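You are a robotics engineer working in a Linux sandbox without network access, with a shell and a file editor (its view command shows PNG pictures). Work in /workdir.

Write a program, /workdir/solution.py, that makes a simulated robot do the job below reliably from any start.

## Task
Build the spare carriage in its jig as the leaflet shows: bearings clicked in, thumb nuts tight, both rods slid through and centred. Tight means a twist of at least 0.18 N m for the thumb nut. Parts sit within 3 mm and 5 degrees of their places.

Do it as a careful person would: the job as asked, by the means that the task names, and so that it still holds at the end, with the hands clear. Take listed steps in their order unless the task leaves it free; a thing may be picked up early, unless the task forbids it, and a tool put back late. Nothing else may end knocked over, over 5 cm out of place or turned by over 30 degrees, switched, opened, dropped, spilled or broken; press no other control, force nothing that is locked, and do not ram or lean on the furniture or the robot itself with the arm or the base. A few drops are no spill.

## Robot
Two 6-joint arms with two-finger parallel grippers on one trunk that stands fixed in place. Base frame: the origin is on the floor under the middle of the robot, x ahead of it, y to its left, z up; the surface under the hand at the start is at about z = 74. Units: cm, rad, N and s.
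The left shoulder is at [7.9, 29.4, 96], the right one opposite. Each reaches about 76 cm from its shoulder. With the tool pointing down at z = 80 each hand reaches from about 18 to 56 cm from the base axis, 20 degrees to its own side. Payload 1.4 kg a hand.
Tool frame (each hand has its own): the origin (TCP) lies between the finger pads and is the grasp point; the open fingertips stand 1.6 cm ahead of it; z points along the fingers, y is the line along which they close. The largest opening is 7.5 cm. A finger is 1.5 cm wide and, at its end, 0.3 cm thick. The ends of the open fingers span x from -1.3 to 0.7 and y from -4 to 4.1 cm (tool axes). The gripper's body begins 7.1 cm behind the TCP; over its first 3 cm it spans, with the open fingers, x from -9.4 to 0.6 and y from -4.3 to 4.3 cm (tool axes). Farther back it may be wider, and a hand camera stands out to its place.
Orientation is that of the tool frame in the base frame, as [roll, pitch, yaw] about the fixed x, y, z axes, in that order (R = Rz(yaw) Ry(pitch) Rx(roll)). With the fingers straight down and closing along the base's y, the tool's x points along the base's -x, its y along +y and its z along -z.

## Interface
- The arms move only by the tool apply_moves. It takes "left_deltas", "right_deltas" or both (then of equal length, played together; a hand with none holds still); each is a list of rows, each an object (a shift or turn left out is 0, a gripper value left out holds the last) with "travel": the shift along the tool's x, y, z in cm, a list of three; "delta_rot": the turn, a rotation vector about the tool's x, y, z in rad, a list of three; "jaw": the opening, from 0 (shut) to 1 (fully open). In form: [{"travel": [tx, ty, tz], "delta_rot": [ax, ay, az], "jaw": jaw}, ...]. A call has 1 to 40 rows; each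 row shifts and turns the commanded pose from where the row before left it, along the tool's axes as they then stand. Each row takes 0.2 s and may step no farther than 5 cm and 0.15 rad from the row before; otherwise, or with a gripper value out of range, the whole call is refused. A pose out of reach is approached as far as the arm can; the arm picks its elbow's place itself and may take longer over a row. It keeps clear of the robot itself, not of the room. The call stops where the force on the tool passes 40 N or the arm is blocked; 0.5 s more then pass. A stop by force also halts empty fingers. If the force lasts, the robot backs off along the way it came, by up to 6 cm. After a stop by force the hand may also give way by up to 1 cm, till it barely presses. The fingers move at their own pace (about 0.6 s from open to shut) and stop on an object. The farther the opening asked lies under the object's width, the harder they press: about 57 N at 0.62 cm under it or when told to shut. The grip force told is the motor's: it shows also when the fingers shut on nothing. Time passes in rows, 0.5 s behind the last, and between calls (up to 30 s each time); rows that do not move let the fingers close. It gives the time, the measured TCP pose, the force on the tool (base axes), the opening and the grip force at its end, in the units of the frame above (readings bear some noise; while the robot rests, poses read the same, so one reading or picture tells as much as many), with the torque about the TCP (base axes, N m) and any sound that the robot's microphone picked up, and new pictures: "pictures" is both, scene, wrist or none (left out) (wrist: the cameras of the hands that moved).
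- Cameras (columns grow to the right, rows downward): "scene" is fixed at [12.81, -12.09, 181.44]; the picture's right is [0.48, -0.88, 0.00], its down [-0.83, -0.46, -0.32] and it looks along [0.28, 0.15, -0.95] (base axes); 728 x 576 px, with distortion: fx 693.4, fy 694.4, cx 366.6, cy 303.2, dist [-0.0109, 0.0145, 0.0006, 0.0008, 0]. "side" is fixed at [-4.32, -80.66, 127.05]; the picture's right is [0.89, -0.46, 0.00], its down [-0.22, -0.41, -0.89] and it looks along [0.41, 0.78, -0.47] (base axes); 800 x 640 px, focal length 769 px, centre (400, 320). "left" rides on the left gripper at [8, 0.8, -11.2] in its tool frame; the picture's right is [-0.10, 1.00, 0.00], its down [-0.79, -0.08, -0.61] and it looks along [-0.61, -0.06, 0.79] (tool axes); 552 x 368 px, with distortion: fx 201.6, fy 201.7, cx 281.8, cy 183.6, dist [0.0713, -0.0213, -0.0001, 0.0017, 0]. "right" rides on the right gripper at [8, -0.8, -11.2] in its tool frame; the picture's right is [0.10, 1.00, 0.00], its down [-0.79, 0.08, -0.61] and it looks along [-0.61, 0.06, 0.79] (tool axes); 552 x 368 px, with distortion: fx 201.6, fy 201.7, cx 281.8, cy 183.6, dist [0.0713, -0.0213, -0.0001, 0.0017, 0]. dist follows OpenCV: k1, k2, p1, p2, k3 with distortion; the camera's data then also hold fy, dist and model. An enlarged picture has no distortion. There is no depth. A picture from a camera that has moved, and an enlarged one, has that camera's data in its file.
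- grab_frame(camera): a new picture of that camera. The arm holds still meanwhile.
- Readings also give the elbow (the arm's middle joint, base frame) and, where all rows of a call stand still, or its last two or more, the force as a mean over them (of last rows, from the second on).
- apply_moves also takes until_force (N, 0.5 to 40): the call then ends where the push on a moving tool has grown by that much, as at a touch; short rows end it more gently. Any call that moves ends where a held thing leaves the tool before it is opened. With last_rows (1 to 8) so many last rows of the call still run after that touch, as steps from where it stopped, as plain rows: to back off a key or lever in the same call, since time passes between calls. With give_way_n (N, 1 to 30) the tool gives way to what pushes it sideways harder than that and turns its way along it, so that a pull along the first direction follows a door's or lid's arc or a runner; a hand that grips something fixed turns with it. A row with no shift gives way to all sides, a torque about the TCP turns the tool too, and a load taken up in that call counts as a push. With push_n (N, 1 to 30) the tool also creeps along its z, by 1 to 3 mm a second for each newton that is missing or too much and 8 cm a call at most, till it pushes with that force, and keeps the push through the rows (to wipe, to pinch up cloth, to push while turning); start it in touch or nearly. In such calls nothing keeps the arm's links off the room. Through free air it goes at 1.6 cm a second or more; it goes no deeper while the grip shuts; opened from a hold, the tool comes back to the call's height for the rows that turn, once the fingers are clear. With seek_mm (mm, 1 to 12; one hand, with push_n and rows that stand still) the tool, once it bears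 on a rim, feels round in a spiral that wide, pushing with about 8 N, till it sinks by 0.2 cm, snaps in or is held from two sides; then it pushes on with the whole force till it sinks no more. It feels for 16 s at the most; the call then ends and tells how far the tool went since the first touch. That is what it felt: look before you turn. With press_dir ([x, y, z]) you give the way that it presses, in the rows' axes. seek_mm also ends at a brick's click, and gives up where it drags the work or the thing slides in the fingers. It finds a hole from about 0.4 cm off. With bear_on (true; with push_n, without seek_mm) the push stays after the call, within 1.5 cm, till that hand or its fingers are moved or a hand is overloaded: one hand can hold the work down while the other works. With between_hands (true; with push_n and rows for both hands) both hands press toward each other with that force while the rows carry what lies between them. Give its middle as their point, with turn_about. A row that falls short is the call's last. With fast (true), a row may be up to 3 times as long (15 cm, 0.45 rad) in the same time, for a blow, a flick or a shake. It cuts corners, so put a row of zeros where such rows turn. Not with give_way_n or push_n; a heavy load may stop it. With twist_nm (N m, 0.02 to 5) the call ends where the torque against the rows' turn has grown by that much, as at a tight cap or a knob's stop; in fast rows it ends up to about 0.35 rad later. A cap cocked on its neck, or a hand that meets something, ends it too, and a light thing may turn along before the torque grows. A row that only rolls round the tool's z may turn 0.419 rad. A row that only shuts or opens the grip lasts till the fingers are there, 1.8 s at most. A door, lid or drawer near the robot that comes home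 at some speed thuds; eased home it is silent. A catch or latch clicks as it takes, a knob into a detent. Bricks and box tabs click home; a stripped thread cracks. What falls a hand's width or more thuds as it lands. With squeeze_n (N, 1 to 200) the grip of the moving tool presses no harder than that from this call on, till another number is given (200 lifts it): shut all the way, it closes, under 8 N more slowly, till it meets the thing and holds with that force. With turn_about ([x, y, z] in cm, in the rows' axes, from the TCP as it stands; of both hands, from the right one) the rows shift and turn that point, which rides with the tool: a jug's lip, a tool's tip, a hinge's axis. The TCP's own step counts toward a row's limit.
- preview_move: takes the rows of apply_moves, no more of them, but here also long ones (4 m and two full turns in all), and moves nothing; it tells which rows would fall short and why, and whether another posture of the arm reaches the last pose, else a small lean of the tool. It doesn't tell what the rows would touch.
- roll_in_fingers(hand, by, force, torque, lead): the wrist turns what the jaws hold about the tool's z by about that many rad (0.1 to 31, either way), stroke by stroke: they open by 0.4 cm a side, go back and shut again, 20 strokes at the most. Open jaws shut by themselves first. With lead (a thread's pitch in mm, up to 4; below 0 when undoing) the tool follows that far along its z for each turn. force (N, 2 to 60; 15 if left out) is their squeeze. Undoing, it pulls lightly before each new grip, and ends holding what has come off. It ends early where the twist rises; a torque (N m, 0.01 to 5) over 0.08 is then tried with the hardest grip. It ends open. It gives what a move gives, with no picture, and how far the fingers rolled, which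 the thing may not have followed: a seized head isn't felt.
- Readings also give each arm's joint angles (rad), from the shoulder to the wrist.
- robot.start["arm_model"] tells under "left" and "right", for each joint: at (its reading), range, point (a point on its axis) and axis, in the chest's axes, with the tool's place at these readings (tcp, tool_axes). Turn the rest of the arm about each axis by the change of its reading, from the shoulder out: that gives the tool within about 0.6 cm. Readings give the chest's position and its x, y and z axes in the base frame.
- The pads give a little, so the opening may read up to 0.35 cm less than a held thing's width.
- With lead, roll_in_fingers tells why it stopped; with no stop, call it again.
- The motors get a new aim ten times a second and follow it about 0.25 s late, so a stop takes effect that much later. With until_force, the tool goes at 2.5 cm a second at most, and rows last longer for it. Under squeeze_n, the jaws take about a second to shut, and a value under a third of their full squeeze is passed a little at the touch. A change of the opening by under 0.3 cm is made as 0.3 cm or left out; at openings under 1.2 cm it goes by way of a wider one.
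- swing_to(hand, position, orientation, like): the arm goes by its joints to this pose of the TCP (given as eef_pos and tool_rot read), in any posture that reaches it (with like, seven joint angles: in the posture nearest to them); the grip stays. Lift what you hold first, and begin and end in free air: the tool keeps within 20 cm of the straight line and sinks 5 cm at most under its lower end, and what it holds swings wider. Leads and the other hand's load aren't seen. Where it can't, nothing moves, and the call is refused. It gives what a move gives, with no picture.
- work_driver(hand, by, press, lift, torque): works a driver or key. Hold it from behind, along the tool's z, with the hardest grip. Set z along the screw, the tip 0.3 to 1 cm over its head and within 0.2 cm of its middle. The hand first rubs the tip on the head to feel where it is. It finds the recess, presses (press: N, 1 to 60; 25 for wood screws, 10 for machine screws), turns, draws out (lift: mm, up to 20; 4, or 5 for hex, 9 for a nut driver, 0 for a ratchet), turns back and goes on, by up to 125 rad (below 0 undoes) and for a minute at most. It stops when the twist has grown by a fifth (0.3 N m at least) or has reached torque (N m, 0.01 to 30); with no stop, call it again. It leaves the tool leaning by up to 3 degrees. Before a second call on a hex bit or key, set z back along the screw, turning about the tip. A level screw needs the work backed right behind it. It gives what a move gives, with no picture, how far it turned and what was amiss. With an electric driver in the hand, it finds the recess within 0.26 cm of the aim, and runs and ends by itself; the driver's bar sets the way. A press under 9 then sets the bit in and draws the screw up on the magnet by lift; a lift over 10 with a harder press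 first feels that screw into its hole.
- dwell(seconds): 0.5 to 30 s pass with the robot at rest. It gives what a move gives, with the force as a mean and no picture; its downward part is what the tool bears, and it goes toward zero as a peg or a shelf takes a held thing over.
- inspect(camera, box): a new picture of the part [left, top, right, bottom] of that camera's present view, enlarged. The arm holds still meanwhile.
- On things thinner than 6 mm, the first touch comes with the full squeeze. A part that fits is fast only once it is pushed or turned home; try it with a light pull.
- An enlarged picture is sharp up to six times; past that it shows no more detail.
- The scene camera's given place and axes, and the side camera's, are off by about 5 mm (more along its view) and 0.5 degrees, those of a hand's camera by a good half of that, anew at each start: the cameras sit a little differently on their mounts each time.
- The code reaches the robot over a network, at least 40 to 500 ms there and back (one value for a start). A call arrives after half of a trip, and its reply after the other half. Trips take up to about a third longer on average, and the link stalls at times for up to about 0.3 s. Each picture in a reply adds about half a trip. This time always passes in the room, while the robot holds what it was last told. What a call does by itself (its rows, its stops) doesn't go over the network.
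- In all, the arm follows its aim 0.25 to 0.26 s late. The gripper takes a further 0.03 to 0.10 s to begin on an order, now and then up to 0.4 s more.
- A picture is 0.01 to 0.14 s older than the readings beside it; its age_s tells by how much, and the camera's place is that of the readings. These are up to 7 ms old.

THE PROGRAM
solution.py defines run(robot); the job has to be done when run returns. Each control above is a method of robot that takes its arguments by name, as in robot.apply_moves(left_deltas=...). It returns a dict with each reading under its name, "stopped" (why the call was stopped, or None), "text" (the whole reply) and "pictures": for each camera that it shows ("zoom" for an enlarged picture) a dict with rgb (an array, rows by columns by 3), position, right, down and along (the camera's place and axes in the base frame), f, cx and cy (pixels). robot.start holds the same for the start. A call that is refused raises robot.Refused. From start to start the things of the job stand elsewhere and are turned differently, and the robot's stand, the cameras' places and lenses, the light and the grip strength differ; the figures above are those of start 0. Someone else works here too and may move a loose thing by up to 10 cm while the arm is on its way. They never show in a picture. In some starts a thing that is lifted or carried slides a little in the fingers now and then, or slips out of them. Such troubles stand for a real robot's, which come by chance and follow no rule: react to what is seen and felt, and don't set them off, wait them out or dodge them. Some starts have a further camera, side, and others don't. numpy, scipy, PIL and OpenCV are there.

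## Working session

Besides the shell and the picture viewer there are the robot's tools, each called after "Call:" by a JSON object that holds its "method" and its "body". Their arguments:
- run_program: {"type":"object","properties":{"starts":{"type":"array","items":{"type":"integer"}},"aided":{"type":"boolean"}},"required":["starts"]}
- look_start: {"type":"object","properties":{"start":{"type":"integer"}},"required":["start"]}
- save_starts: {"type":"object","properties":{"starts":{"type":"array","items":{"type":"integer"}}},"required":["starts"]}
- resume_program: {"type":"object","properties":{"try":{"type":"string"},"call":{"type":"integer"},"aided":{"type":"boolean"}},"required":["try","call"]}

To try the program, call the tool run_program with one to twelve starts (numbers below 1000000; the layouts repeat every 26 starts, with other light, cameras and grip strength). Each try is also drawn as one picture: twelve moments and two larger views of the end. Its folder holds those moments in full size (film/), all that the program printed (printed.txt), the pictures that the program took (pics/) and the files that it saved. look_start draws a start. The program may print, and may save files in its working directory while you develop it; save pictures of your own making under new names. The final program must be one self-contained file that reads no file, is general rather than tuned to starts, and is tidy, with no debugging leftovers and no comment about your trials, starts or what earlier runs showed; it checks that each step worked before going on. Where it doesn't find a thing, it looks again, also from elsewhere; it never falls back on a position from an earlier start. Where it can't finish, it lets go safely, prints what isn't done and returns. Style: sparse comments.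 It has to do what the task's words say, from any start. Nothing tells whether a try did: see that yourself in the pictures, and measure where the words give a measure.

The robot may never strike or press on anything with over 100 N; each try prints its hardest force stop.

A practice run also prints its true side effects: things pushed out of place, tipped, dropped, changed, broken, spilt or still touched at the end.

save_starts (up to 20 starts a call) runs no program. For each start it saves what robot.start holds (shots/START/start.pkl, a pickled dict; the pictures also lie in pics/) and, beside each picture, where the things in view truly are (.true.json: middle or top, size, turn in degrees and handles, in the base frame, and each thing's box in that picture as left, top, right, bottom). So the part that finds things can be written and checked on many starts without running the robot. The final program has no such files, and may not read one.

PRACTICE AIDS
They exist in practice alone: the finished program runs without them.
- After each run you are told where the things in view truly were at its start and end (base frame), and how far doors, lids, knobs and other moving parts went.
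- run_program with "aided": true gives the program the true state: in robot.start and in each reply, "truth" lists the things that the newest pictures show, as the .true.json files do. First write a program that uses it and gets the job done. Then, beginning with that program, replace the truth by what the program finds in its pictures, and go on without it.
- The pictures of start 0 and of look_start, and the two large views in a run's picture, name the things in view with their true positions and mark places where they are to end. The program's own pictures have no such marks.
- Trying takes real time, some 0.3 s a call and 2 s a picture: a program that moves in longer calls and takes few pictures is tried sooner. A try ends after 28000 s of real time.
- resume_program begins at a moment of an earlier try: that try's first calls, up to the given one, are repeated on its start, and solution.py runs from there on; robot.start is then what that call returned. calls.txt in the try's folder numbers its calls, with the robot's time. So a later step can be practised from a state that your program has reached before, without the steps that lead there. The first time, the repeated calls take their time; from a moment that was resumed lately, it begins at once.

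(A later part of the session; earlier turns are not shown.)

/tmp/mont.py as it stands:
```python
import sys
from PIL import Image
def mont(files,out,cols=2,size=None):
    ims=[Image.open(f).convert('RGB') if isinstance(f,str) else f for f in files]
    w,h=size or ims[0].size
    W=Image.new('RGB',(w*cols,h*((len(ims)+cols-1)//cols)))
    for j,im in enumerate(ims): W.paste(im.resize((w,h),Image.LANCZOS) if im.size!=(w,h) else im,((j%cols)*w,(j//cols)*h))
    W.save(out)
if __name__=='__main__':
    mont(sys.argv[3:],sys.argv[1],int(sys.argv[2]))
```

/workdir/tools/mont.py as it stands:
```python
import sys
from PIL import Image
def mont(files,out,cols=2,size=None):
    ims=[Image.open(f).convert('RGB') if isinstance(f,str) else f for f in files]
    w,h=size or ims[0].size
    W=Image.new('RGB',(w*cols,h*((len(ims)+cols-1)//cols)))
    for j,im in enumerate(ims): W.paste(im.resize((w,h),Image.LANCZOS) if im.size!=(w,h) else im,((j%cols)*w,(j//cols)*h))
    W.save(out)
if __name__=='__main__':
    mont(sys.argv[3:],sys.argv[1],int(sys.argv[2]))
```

View /tmp/a.png

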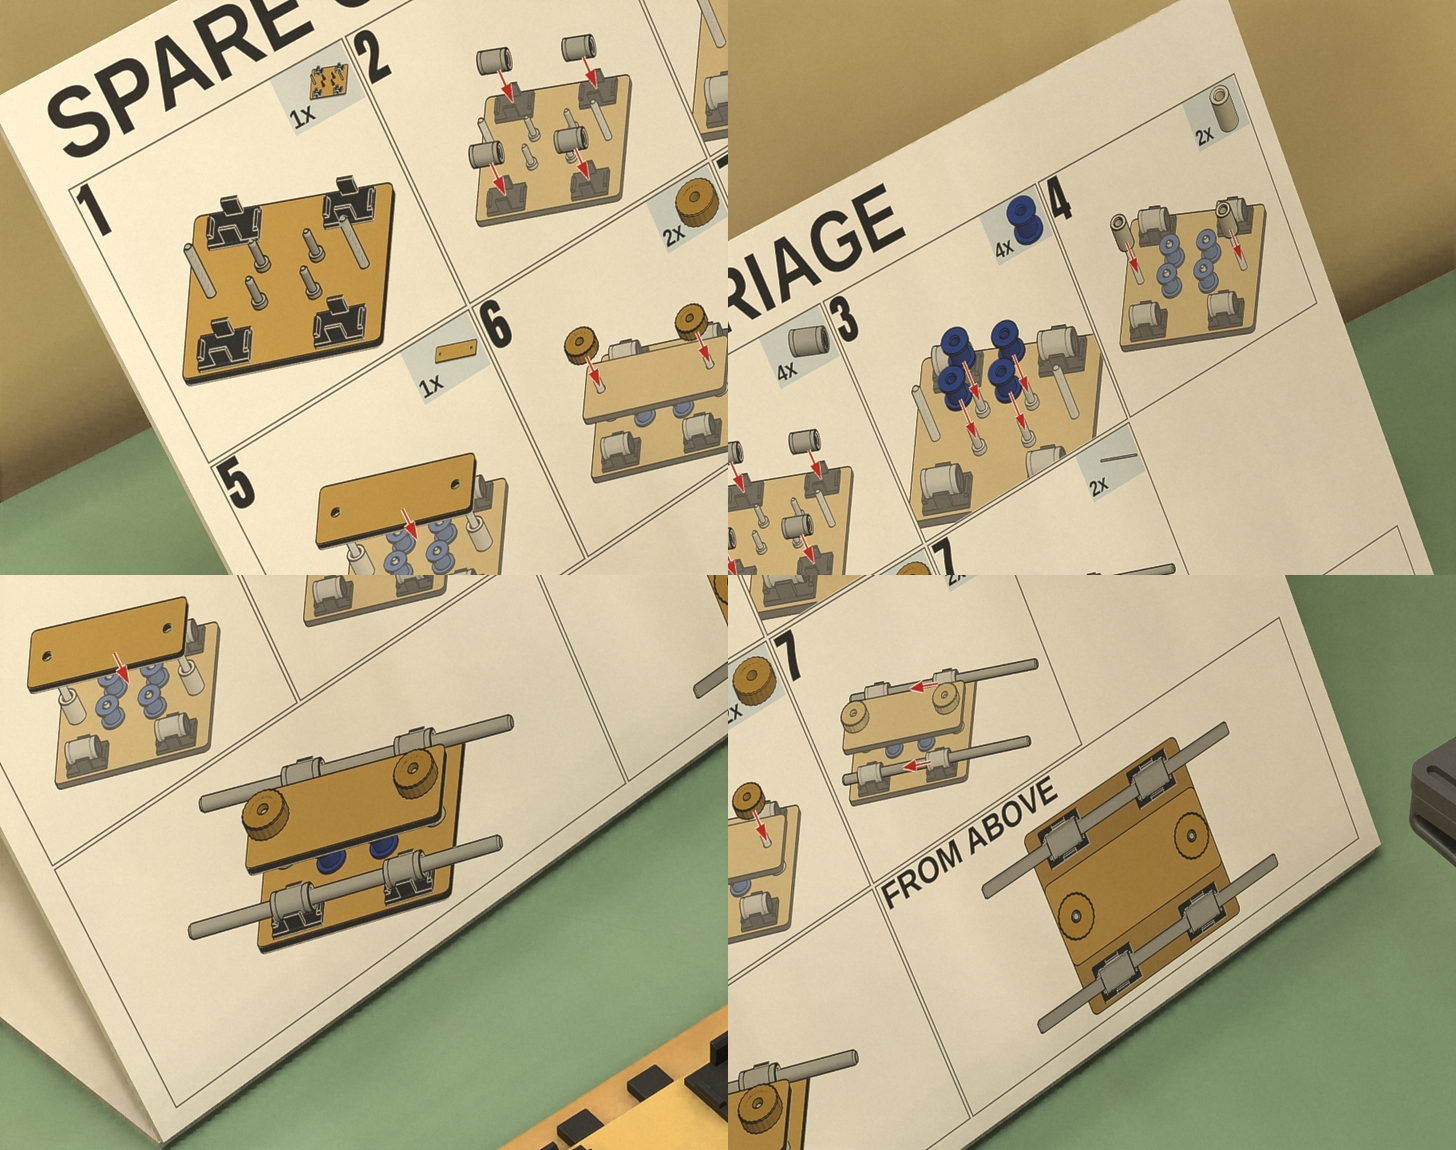

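View /tmp/b.png

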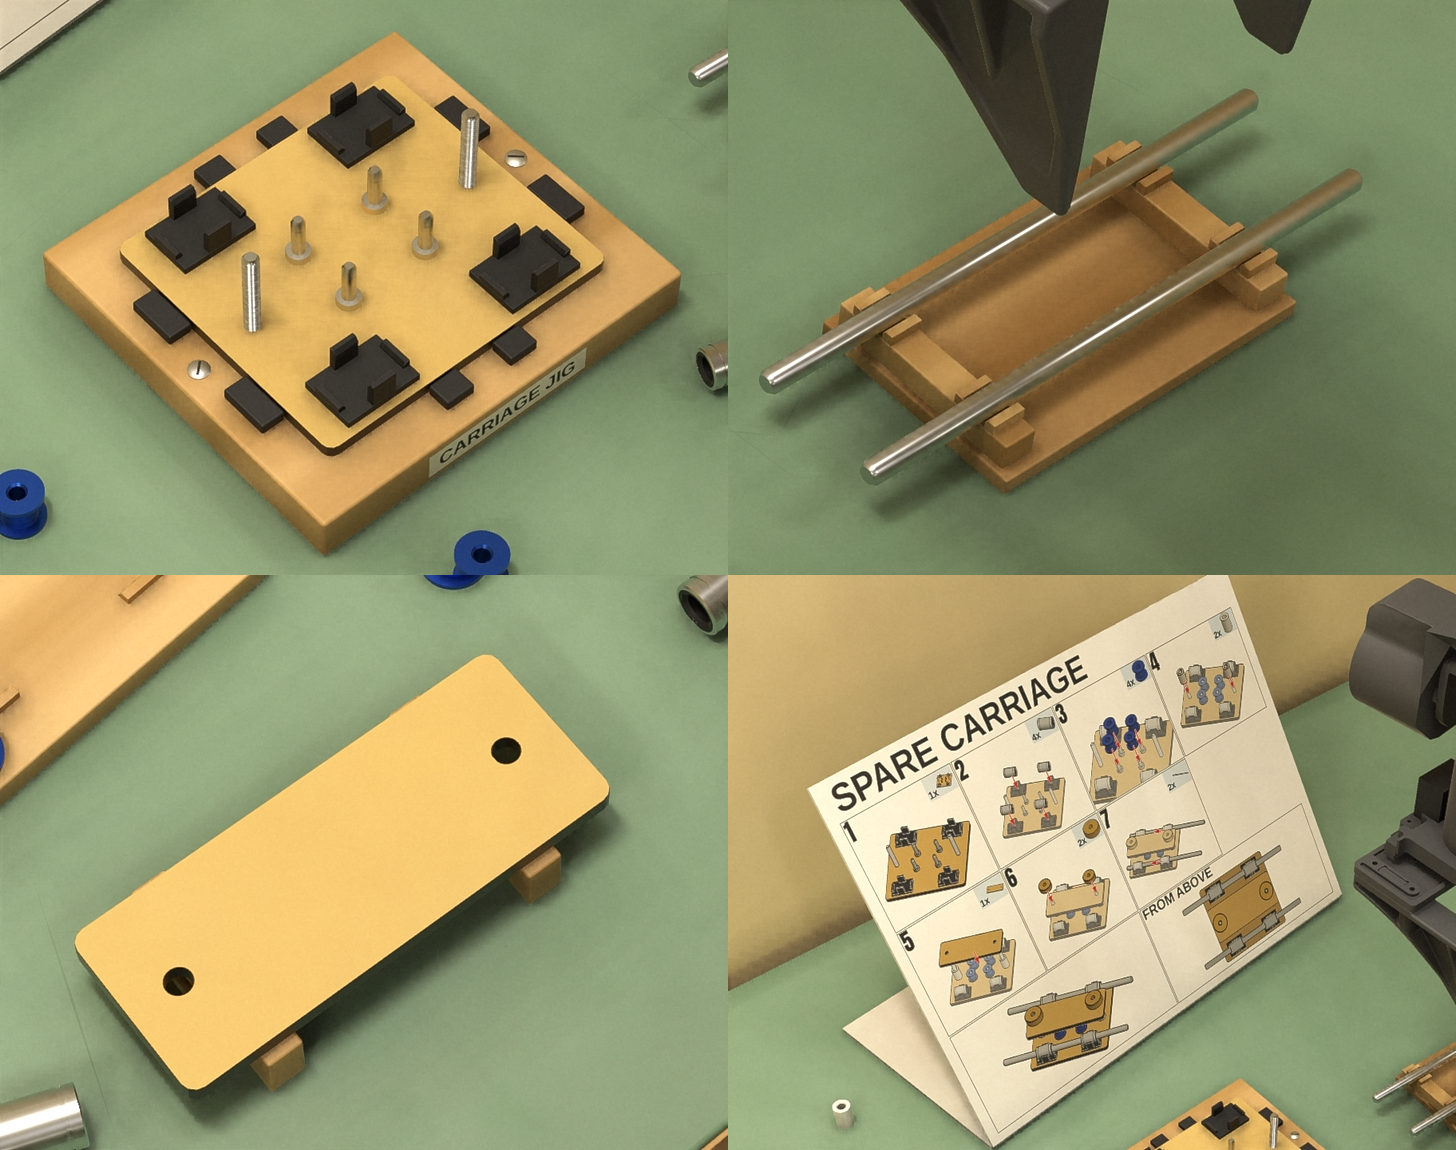

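Call:
{"method": "save_starts", "body": {"starts": [26,53,80,107,134,161,188,215,242,269,296,323,350,377,404,431,458,485,512,539]}}

```text
shots/26: start.pkl, pics/000_scene.true.json, pics/000_right.true.json, pics/000_left.true.json, pics/000_side.true.json
shots/53: start.pkl, pics/000_scene.true.json, pics/000_right.true.json, pics/000_left.true.json, pics/000_side.true.json
shots/80: start.pkl, pics/000_scene.true.json, pics/000_right.true.json, pics/000_left.true.json, pics/000_side.true.json
shots/107: start.pkl, pics/000_scene.true.json, pics/000_right.true.json, pics/000_left.true.json, pics/000_side.true.json
shots/134: start.pkl, pics/000_scene.true.json, pics/000_right.true.json, pics/000_left.true.json, pics/000_side.true.json
shots/161: start.pkl, pics/000_scene.true.json, pics/000_right.true.json, pics/000_left.true.json, pics/000_side.true.json
shots/188: start.pkl, pics/000_scene.true.json, pics/000_right.true.json, pics/000_left.true.json, pics/000_side.true.json
shots/215: start.pkl, pics/000_scene.true.json, pics/000_right.true.json, pics/000_left.true.json, pics/000_side.true.json
shots/242: start.pkl, pics/000_scene.true.json, pics/000_right.true.json, pics/000_left.true.json, pics/000_side.true.json
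shots/269: start.pkl, pics/000_scene.true.json, pics/000_right.true.json, pics/000_left.true.json, pics/000_side.true.json
shots/296: start.pkl, pics/000_scene.true.json, pics/000_right.true.json, pics/000_left.true.json, pics/000_side.true.json
shots/323: start.pkl, pics/000_scene.true.json, pics/000_right.true.json, pics/000_left.true.json, pics/000_side.true.json
shots/350: start.pkl, pics/000_scene.true.json, pics/000_right.true.json, pics/000_left.true.json, pics/000_side.true.json
shots/377: start.pkl, pics/000_scene.true.json, pics/000_right.true.json, pics/000_left.true.json, pics/000_side.true.json
shots/404: start.pkl, pics/000_scene.true.json, pics/000_right.true.json, pics/000_left.true.json, pics/000_side.true.json
shots/431: start.pkl, pics/000_scene.true.json, pics/000_right.true.json, pics/000_left.true.json, pics/000_side.true.json
shots/458: start.pkl, pics/000_scene.true.json, pics/000_right.true.json, pics/000_left.true.json, pics/000_side.true.json
shots/485: start.pkl, pics/000_scene.true.json, pics/000_right.true.json, pics/000_left.true.json, pics/000_side.true.json
shots/512: start.pkl, pics/000_scene.true.json, pics/000_right.true.json, pics/000_left.true.json, pics/000_side.true.json
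shots/539: start.pkl, pics/000_scene.true.json, pics/000_right.true.json, pics/000_left.true.json, pics/000_side.true.json
```

```bash
cd /workdir; cat > /tmp/t.py <<'E'
import pickle, numpy as np, json,glob,sys
sys.path.insert(0,'tools')
from mont import mont
from PIL import Image
ims=[]
for i in [26, 53, 80, 107, 134, 161, 188, 215, 242, 269, 296, 323, 350, 377, 404, 431, 458, 485, 512, 539]:
    s=pickle.load(open(f'shots/{i}/start.pkl','rb'))
    p=s['pictures']
    T=json.load(open(f'shots/{i}/pics/000_scene.true.json'))['things']
    print(i,i%26,list(p), p['scene']['position'], p['scene']['f'],p['left']['f'],p['left']['dist'], s['left_eef_pos'], [(t['name'],t['centre']) for t in T][-2:])
    ims.append(Image.fromarray(p['scene']['rgb']))
mont(ims,'/tmp/a.png',5,(400,316))
E
python3 /tmp/t.py
```

```text
26 0 ['scene', 'right', 'left', 'side'] [ 13.49  81.72 110.25] 788.4 201.6 [ 0.0713 -0.0213 -0.0001  0.0017  0.    ] [30.47, 13.87, 99.65] [('thumb nut', [66.7, 19.2, 74.6]), ('plate rest', [36.6, 0.0, 74.7])]
53 1 ['scene', 'right', 'left', 'side'] [ 33.44  52.25 168.18] 712.3 201.6 [ 0.0713 -0.0213 -0.0001  0.0017  0.    ] [28.58, 42.5, 96.59] [('thumb nut', [72.2, 14.1, 74.6]), ('carriage base', [58.2, -15.0, 77.8])]
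80 2 ['scene', 'right', 'left', 'side'] [ 11.41  38.24 168.06] 725.0 201.6 [ 0.0713 -0.0213 -0.0001  0.0017  0.    ] [30.01, 39.02, 99.29] [('thumb nut', [46.3, 12.6, 75.4]), ('rod rest', [43.9, -39.2, 75.0])]
107 3 ['scene', 'right', 'left', 'side'] [ 52.26 -53.83 165.09] 716.7 201.6 [ 0.0713 -0.0213 -0.0001  0.0017  0.    ] [34.8, 19.0, 97.03] [('thumb nut', [55.1, 22.4, 75.4]), ('plate rest', [36.5, 4.1, 74.7])]
134 4 ['scene', 'right', 'left', 'side'] [ 58.67   4.09 184.95] 724.2 201.6 [ 0.0713 -0.0213 -0.0001  0.0017  0.    ] [32.33, 23.15, 97.01] [('thumb nut', [41.3, 11.7, 74.6]), ('plate rest', [34.2, 17.0, 74.7])]
161 5 ['scene', 'right', 'left', 'side'] [ 70.71 -20.89 172.48] 697.7 201.6 [ 0.0713 -0.0213 -0.0001  0.0017  0.    ] [31.66, 10.47, 97.12] [('thumb nut', [61.3, 20.4, 75.2]), ('plate rest', [40.2, 6.3, 74.7])]
188 6 ['scene', 'right', 'left', 'side'] [ 61.77   5.78 176.29] 703.8 201.6 [ 0.0713 -0.0213 -0.0001  0.0017  0.    ] [28.38, 17.54, 101.5] [('thumb nut', [39.5, 38.2, 74.6]), ('plate rest', [36.5, 19.9, 74.7])]
215 7 ['scene', 'right', 'left', 'side'] [  2.45  84.95 113.42] 791.9 201.6 [ 0.0713 -0.0213 -0.0001  0.0017  0.    ] [34.71, 19.48, 96.98] [('thumb nut', [56.2, 18.0, 75.5]), ('plate rest', [40.9, 13.8, 74.7])]
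242 8 ['scene', 'right', 'left', 'side'] [ 70.82  11.67 211.03] 791.9 201.6 [ 0.0713 -0.0213 -0.0001  0.0017  0.    ] [34.78, 28.84, 96.98] [('thumb nut', [46.9, -13.2, 74.6]), ('rod rest', [33.0, -11.9, 75.0])]
269 9 ['scene', 'right', 'left', 'side'] [ 62.9   52.12 210.16] 791.9 201.6 [ 0.0713 -0.0213 -0.0001  0.0017  0.    ] [32.47, 23.18, 100.7] [('thumb nut', [68.5, 10.8, 74.6]), ('plate rest', [44.0, 15.5, 74.7])]
296 10 ['scene', 'right', 'left', 'side'] [ 37.88  70.23 159.4 ] 689.6 201.6 [ 0.0713 -0.0213 -0.0001  0.0017  0.    ] [24.81, 47.95, 96.66] [('thumb nut', [44.8, 11.0, 74.6]), ('rod rest', [48.8, -22.5, 75.0])]
323 11 ['scene', 'right', 'left', 'side'] [ 33.6  -12.95 181.69] 688.6 201.6 [ 0.0713 -0.0213 -0.0001  0.0017  0.    ] [27.42, 44.18, 101.38] [('thumb nut', [46.4, 31.3, 74.6]), ('rod rest', [43.5, -28.2, 75.0])]
350 12 ['scene', 'right', 'left', 'side'] [ 20.22  -4.16 183.76] 603.6 201.6 [ 0.0713 -0.0213 -0.0001  0.0017  0.    ] [26.6, 46.16, 96.79] [('thumb nut', [35.7, -7.6, 74.6]), ('carriage base', [53.2, -5.0, 77.8])]
377 13 ['scene', 'right', 'left', 'side'] [ 55.04   7.47 181.98] 791.9 201.6 [ 0.0713 -0.0213 -0.0001  0.0017  0.    ] [25.81, 46.41, 99.59] [('thumb nut', [57.1, 9.1, 74.6]), ('rod rest', [39.4, -27.9, 75.0])]
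404 14 ['scene', 'right', 'left', 'side'] [ 81.3   73.44 141.18] 609.0 201.6 [ 0.0713 -0.0213 -0.0001  0.0017  0.    ] [27.62, 44.42, 101.27] [('thumb nut', [78.6, 15.3, 74.6]), ('rod rest', [47.3, -36.1, 75.0])]
431 15 ['scene', 'right', 'left', 'side'] [ 70.69  60.87 155.14] 559.5 201.6 [ 0.0713 -0.0213 -0.0001  0.0017  0.    ] [31.21, 32.19, 97.01] [('thumb nut', [38.6, 7.2, 74.6]), ('rod rest', [36.6, -24.4, 75.0])]
458 16 ['scene', 'right', 'left', 'side'] [ 27.63  46.48 174.94] 718.4 201.6 [ 0.0713 -0.0213 -0.0001  0.0017  0.    ] [24.52, 48.5, 96.74] [('thumb nut', [44.5, 14.3, 75.2]), ('rod rest', [34.3, -14.4, 75.0])]
485 17 ['scene', 'right', 'left', 'side'] [ 56.61 -19.73 172.03] 675.3 201.6 [ 0.0713 -0.0213 -0.0001  0.0017  0.    ] [35.08, 25.63, 97.02] [('thumb nut', [60.5, 12.4, 74.6]), ('plate rest', [35.1, 15.8, 74.7])]
512 18 ['scene', 'right', 'left', 'side'] [ 26.     6.93 184.45] 741.0 201.6 [ 0.0713 -0.0213 -0.0001  0.0017  0.    ] [26.81, 45.46, 96.69] [('thumb nut', [33.9, 21.9, 74.6]), ('carriage base', [53.2, -10.0, 77.8])]
539 19 ['scene', 'right', 'left', 'side'] [  8.24  79.27 142.91] 701.9 201.6 [ 0.0713 -0.0213 -0.0001  0.0017  0.    ] [28.1, 18.93, 101.76] [('thumb nut', [51.9, 16.5, 74.6]), ('rod rest', [38.5, -13.1, 75.0])]
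```

View /tmp/a.png

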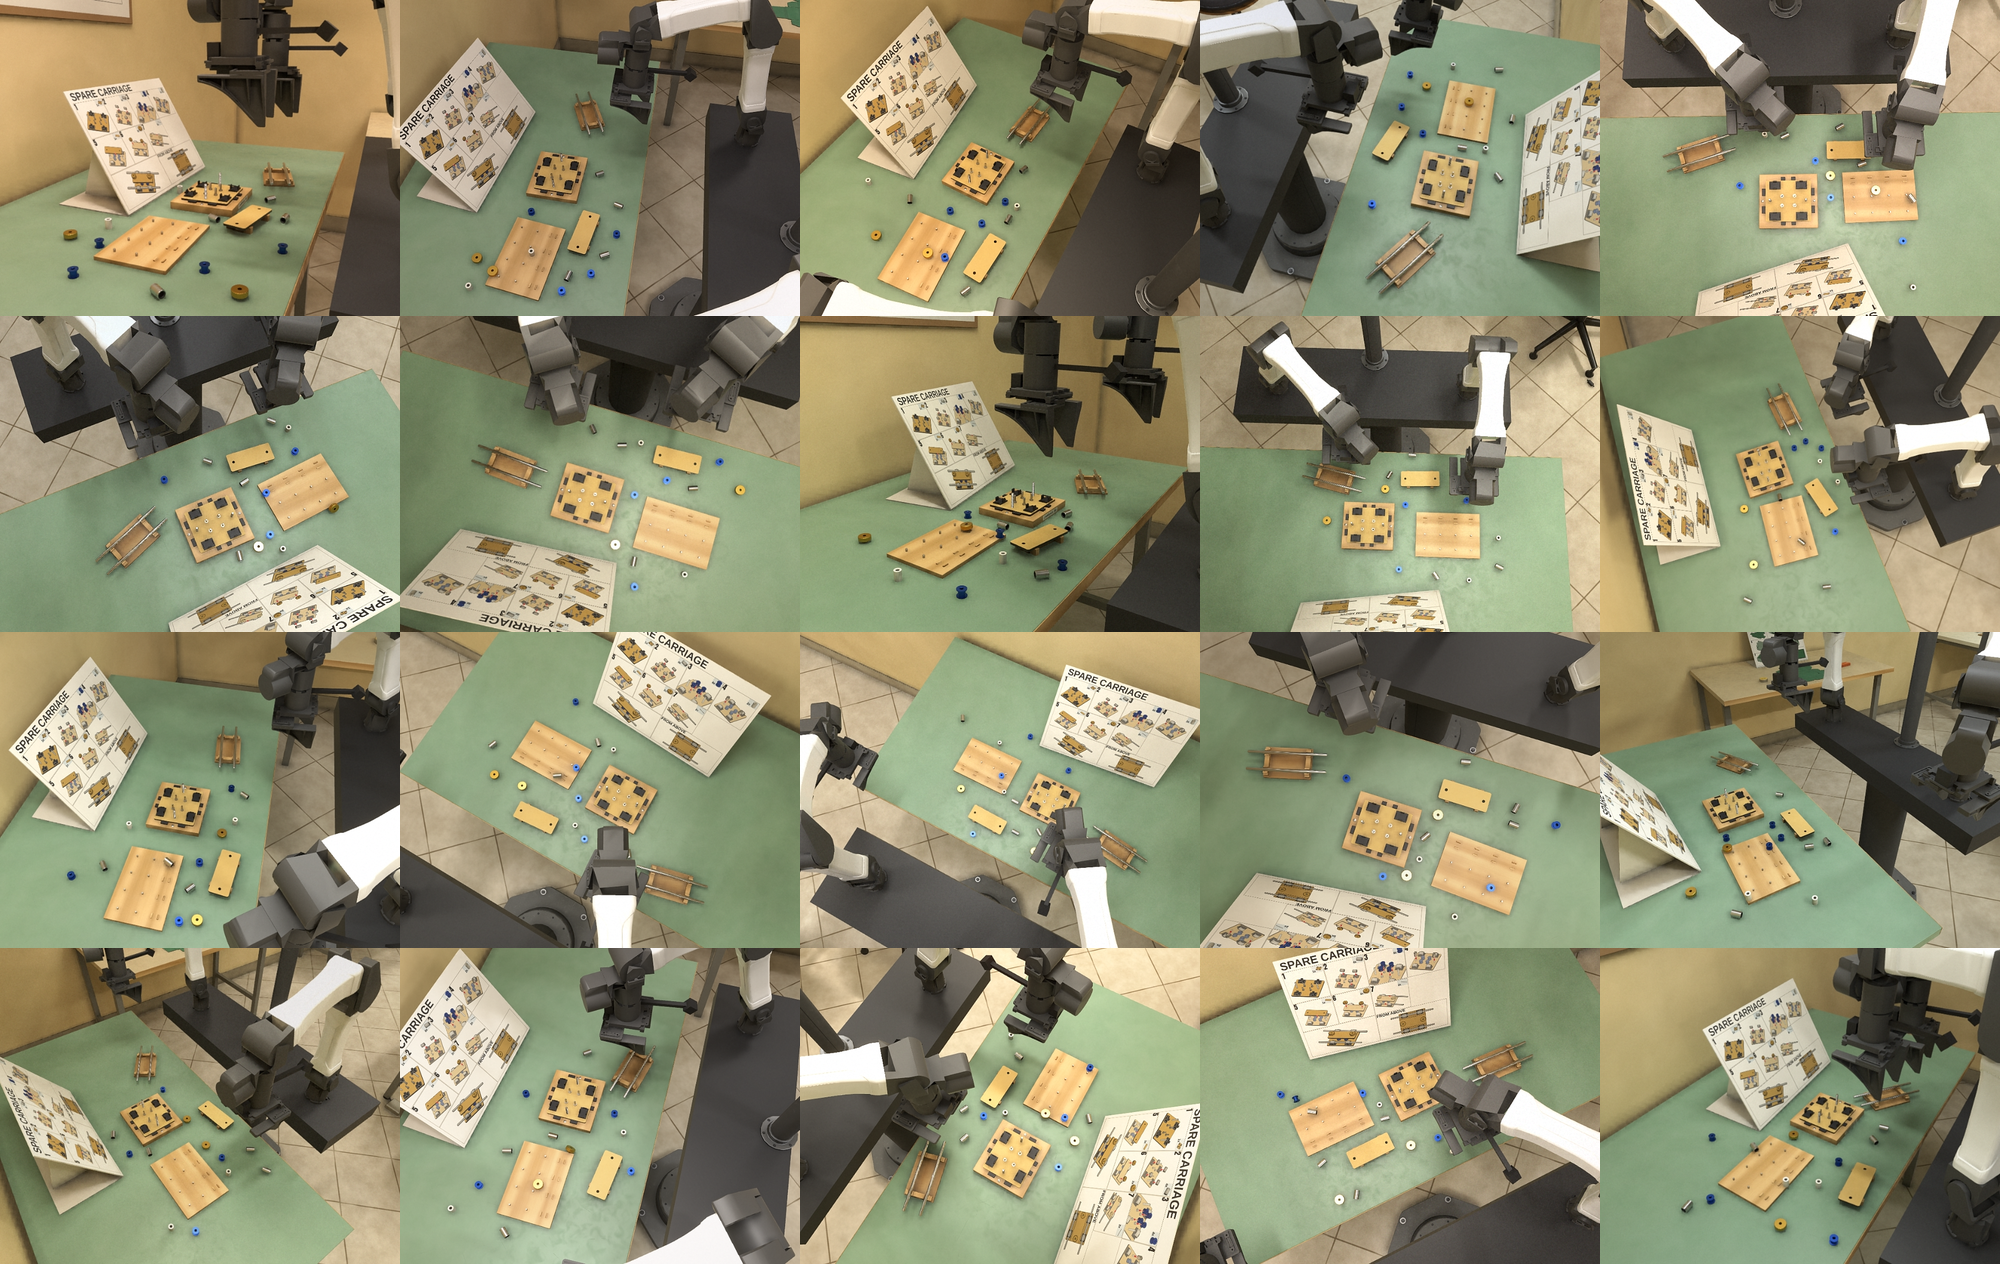

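```bash
cd /workdir; cat > tools/cam.py <<'E'
import numpy as np, cv2, json
class Cam:
    def __init__(s,p):
        s.R=np.array([p['right'],p['down'],p['along']],float).T
        u,_,v=np.linalg.svd(s.R); s.R=u@v
        s.p=np.array(p['position'],float); s.f=p['f']; s.fy=p.get('fy',p['f']); s.c=np.array([p['cx'],p['cy']]); s.d=np.array(p.get('dist',[0]*5),float)
        s.rgb=p.get('rgb')
    def proj(s,P):
        q=(np.asarray(P,float)-s.p)@s.R
        x,y=q[...,0]/q[...,2],q[...,1]/q[...,2]
        k1,k2,p1,p2,k3=s.d; r=x*x+y*y; g=1+k1*r+k2*r*r+k3*r**3
        return np.stack([s.f*(x*g+2*p1*x*y+p2*(r+2*x*x))+s.c[0], s.fy*(y*g+p1*(r+2*y*y)+2*p2*x*y)+s.c[1]],-1)
    def ray(s,uv):
        uv=np.asarray(uv,float)
        K=np.array([[s.f,0,s.c[0]],[0,s.fy,s.c[1]],[0,0,1]])
        n=cv2.undistortPoints(uv.reshape(-1,1,2),K,s.d).reshape(uv.shape)
        return np.concatenate([n,np.ones(n.shape[:-1]+(1,))],-1)@s.R.T
    def at(s,uv,z):
        d=s.ray(uv); return s.p+d*((z-s.p[2])/d[...,2])[...,None]
def load(path):
    from PIL import Image
    p=json.load(open(path+'.json')); p['rgb']=np.array(Image.open(path+'.png').convert('RGB')); return p
E
cat > /tmp/t.py <<'E'
import pickle, numpy as np, json,glob,sys,cv2,os
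sys.path.insert(0,'tools')
from mont import mont
from cam import Cam
from PIL import Image
ims=[]
S=3.6
xs=np.arange(100,0,-1/S); ys=np.arange(62,-60,-1/S)
X,Y=np.meshgrid(xs,ys,indexing='ij')
for i in range(26):
    best=None
    for j in [k for k in map(int,os.listdir('shots')) if k%26==i]:
        s=pickle.load(open(f'shots/{j}/start.pkl','rb'))
        c=Cam(s['pictures']['scene'])
        if best is None or c.R[2,2]<best.R[2,2]: best=c
    c=best
    uv=c.proj(np.stack([X,Y,X*0+75],-1)).astype(np.float32)
    im=cv2.remap(c.rgb,uv[...,0],uv[...,1],cv2.INTER_LINEAR)
    P=lambda x,y:(int((62-y)*S),int((100-x)*S))
    for sy in (30,-30):
        for r,col in ((48.5,(255,0,0)),(55,(255,255,0)),(65,(0,255,255))):
            cv2.circle(im,P(6,sy),int(r*S),col,1)
    cv2.putText(im,str(i),(5,25),0,0.8,(255,255,255),2)
    ims.append(Image.fromarray(im))
mont(ims[:15],'/tmp/a.png',5)
mont(ims[15:],'/tmp/b.png',4)
E
python3 /tmp/t.py
```

```text
(no output)
```

View /tmp/a.png

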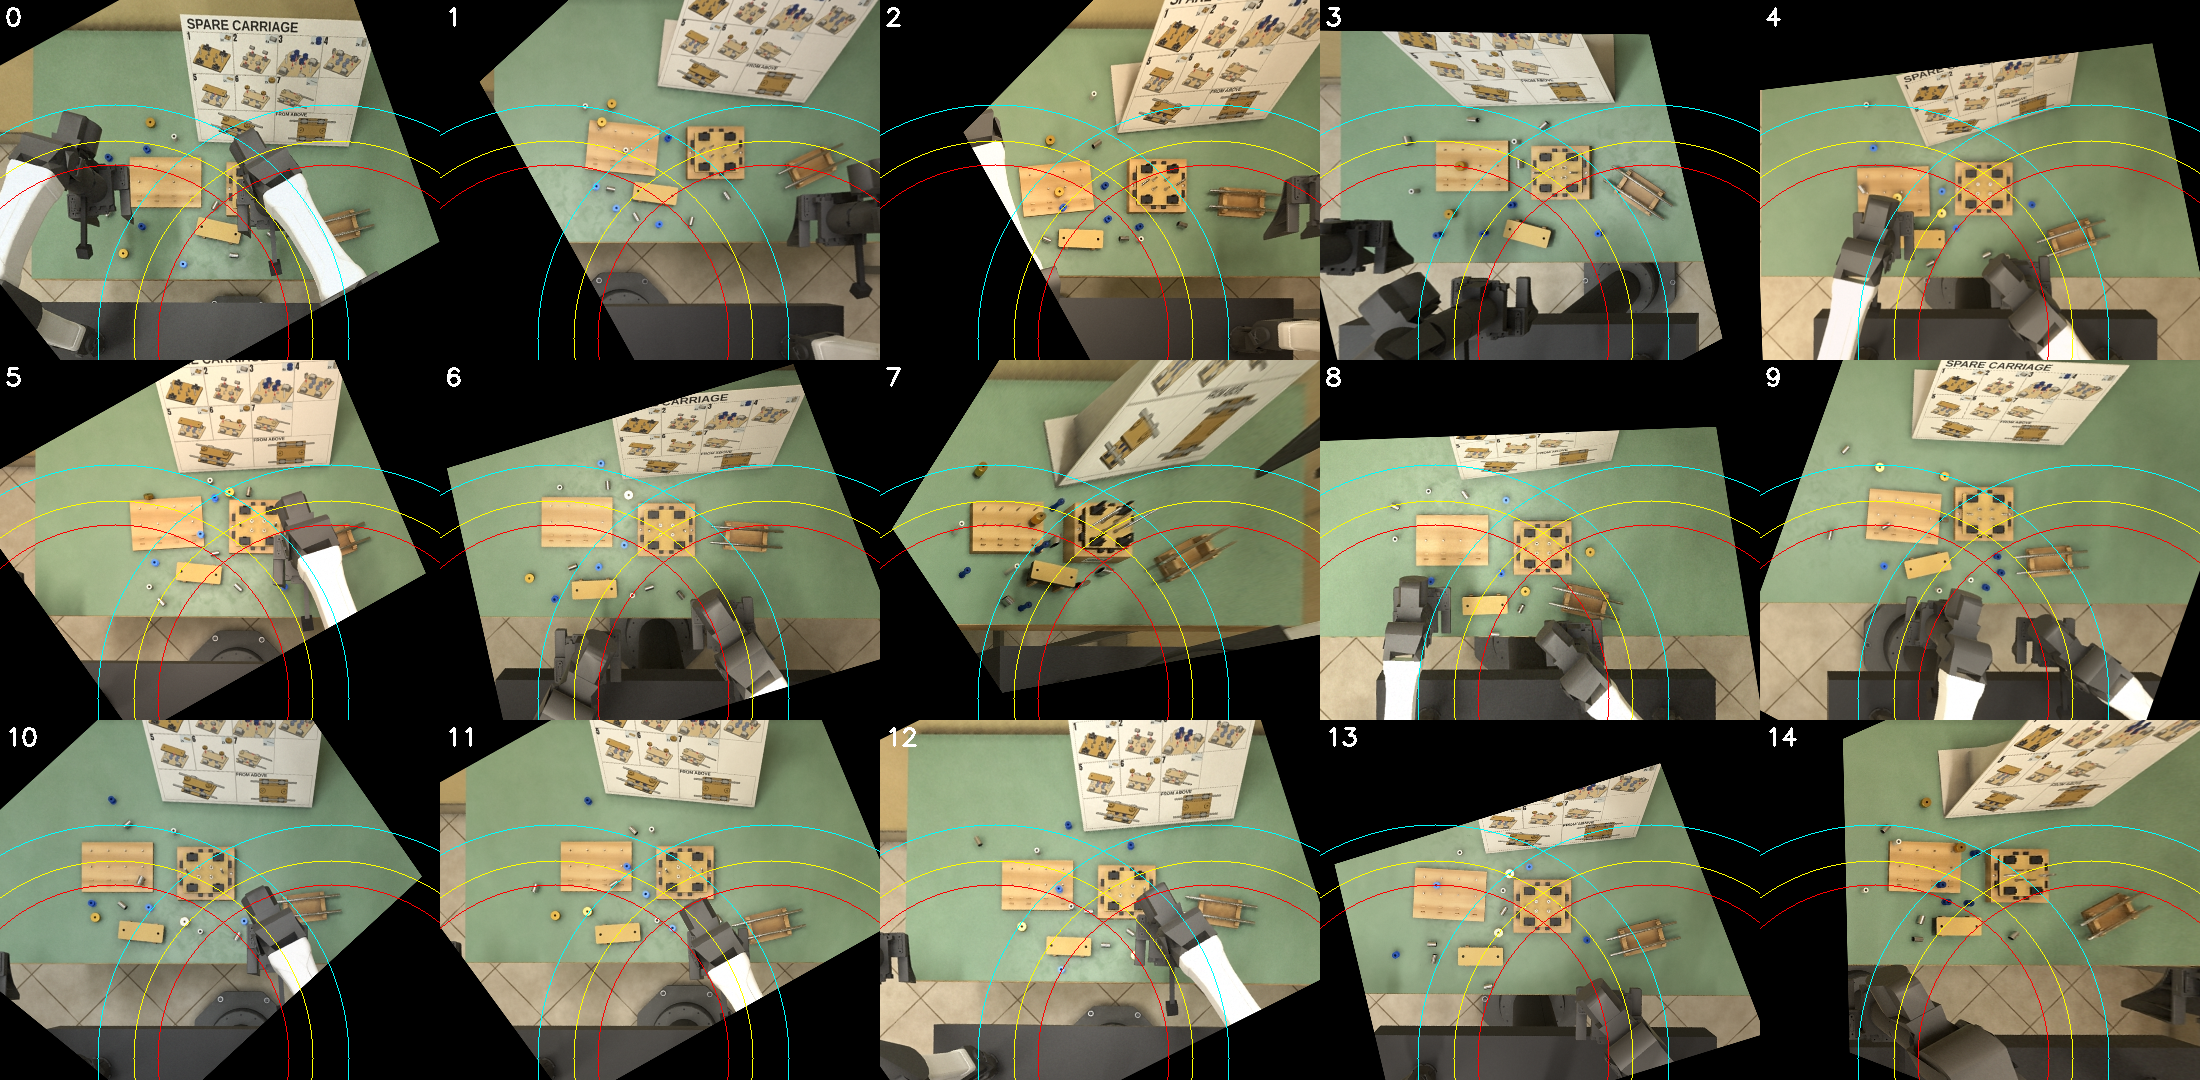

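View /tmp/b.png

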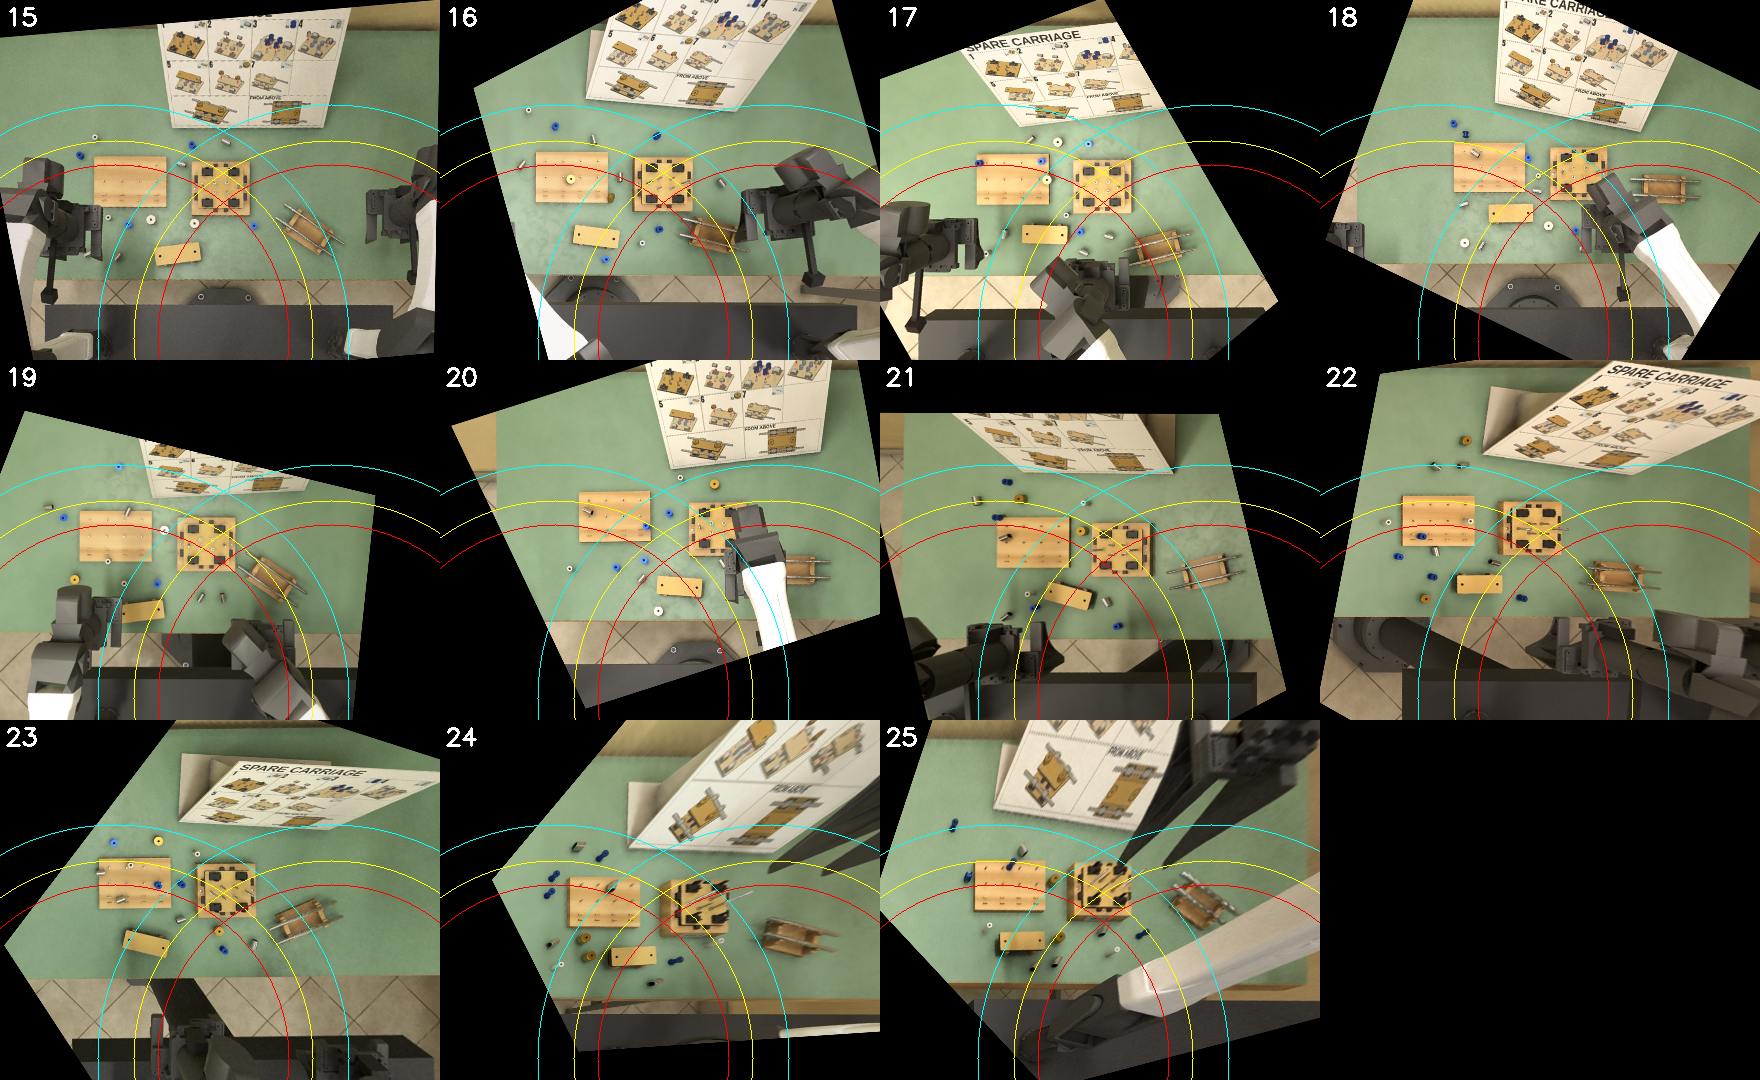

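```bash
cd /workdir; cat > /tmp/t.py <<'E'
import pickle, numpy as np, os
np.set_printoptions(precision=3,suppress=True,linewidth=200)
for side in ('left','right'):
  rows=[]
  for j in map(int,os.listdir('shots')):
    s=pickle.load(open(f'shots/{j}/start.pkl','rb'))
    m=s['arm_model'][side]; P=np.array(m['point']); A=np.array(m['axis']); q=np.array(m['at']); R=np.array(m['tool_axes']); t=np.array(m['tcp'])
    R=R.T if abs(R[:,2]@A[6])<abs(R[2]@A[6]) else R
    n=A[1]; rad=np.cross(n,[0,0,1]); az=np.arctan2(rad[1],rad[0])
    pl=lambda p:np.array([(p-P[0])@rad,(p-P[0])@n,p[2]])
    S,E,W=pl(P[1]),pl(P[3]),pl(P[4])
    # wrist centre
    M=np.stack([A[5],-A[6]],1); k=np.linalg.lstsq(M,P[6]-P[5],rcond=None)[0]; C=P[5]+k[0]*A[5]; gap=np.linalg.norm(C-P[6]-k[1]*A[6])
    Cp=pl(C)
    a1=np.arctan2(E[0]-S[0],E[2]-S[2]); a2=np.arctan2(W[0]-E[0],W[2]-E[2]); a3=np.arctan2(Cp[0]-W[0],Cp[2]-W[2])%(2*np.pi)
    a5=np.array([A[5]@rad,A[5]@n,A[5][2]]); a5ang=np.arctan2(a5[0],a5[2])
    z=R[:,2]
    rows.append([az/q[0],S[0],S[1],S[2],np.linalg.norm(E-S),np.linalg.norm(W-E),np.linalg.norm(Cp-W),Cp[1],gap,a1-q[1],a2-a1-q[3],a3-a2-q[4],a3-a5ang,np.arcsin(z@n)-(q[5]-np.pi/2),np.arcsin(z@n)+(q[5]-np.pi/2),*(R.T@(t-C)), np.arctan2(R[:,1]@A[5],R[:,0]@A[5])-q[6],np.arctan2(R[:,1]@A[5],R[:,0]@A[5])+q[6]])
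  rows=np.array(rows); print(side); print(np.median(rows,0)); print(rows.std(0))
E
python3 /tmp/t.py
```

```text
left
[-1.     2.001 -0.002  0.    26.4   25.225  7.4   -0.     0.004 -0.    -0.24   0.24   1.571  0.     0.016  4.399  0.    16.631 -3.142 -2.185]
[0.001 0.003 0.003 0.    0.003 0.004 0.004 0.003 0.002 0.    0.    0.001 0.001 0.    0.021 0.004 0.004 0.004 3.13  2.41 ]
right
[ 1.     2.001  0.003  0.    26.401 25.224  7.402  0.001  0.004 -0.    -0.24   0.24   4.712  0.008 -0.     4.399  0.    16.63  -1.055 -0.   ]
[0.    0.003 0.003 0.    0.003 0.004 0.003 0.003 0.003 0.    0.    0.001 0.001 0.028 0.    0.004 0.004 0.004 0.577 0.   ]
```

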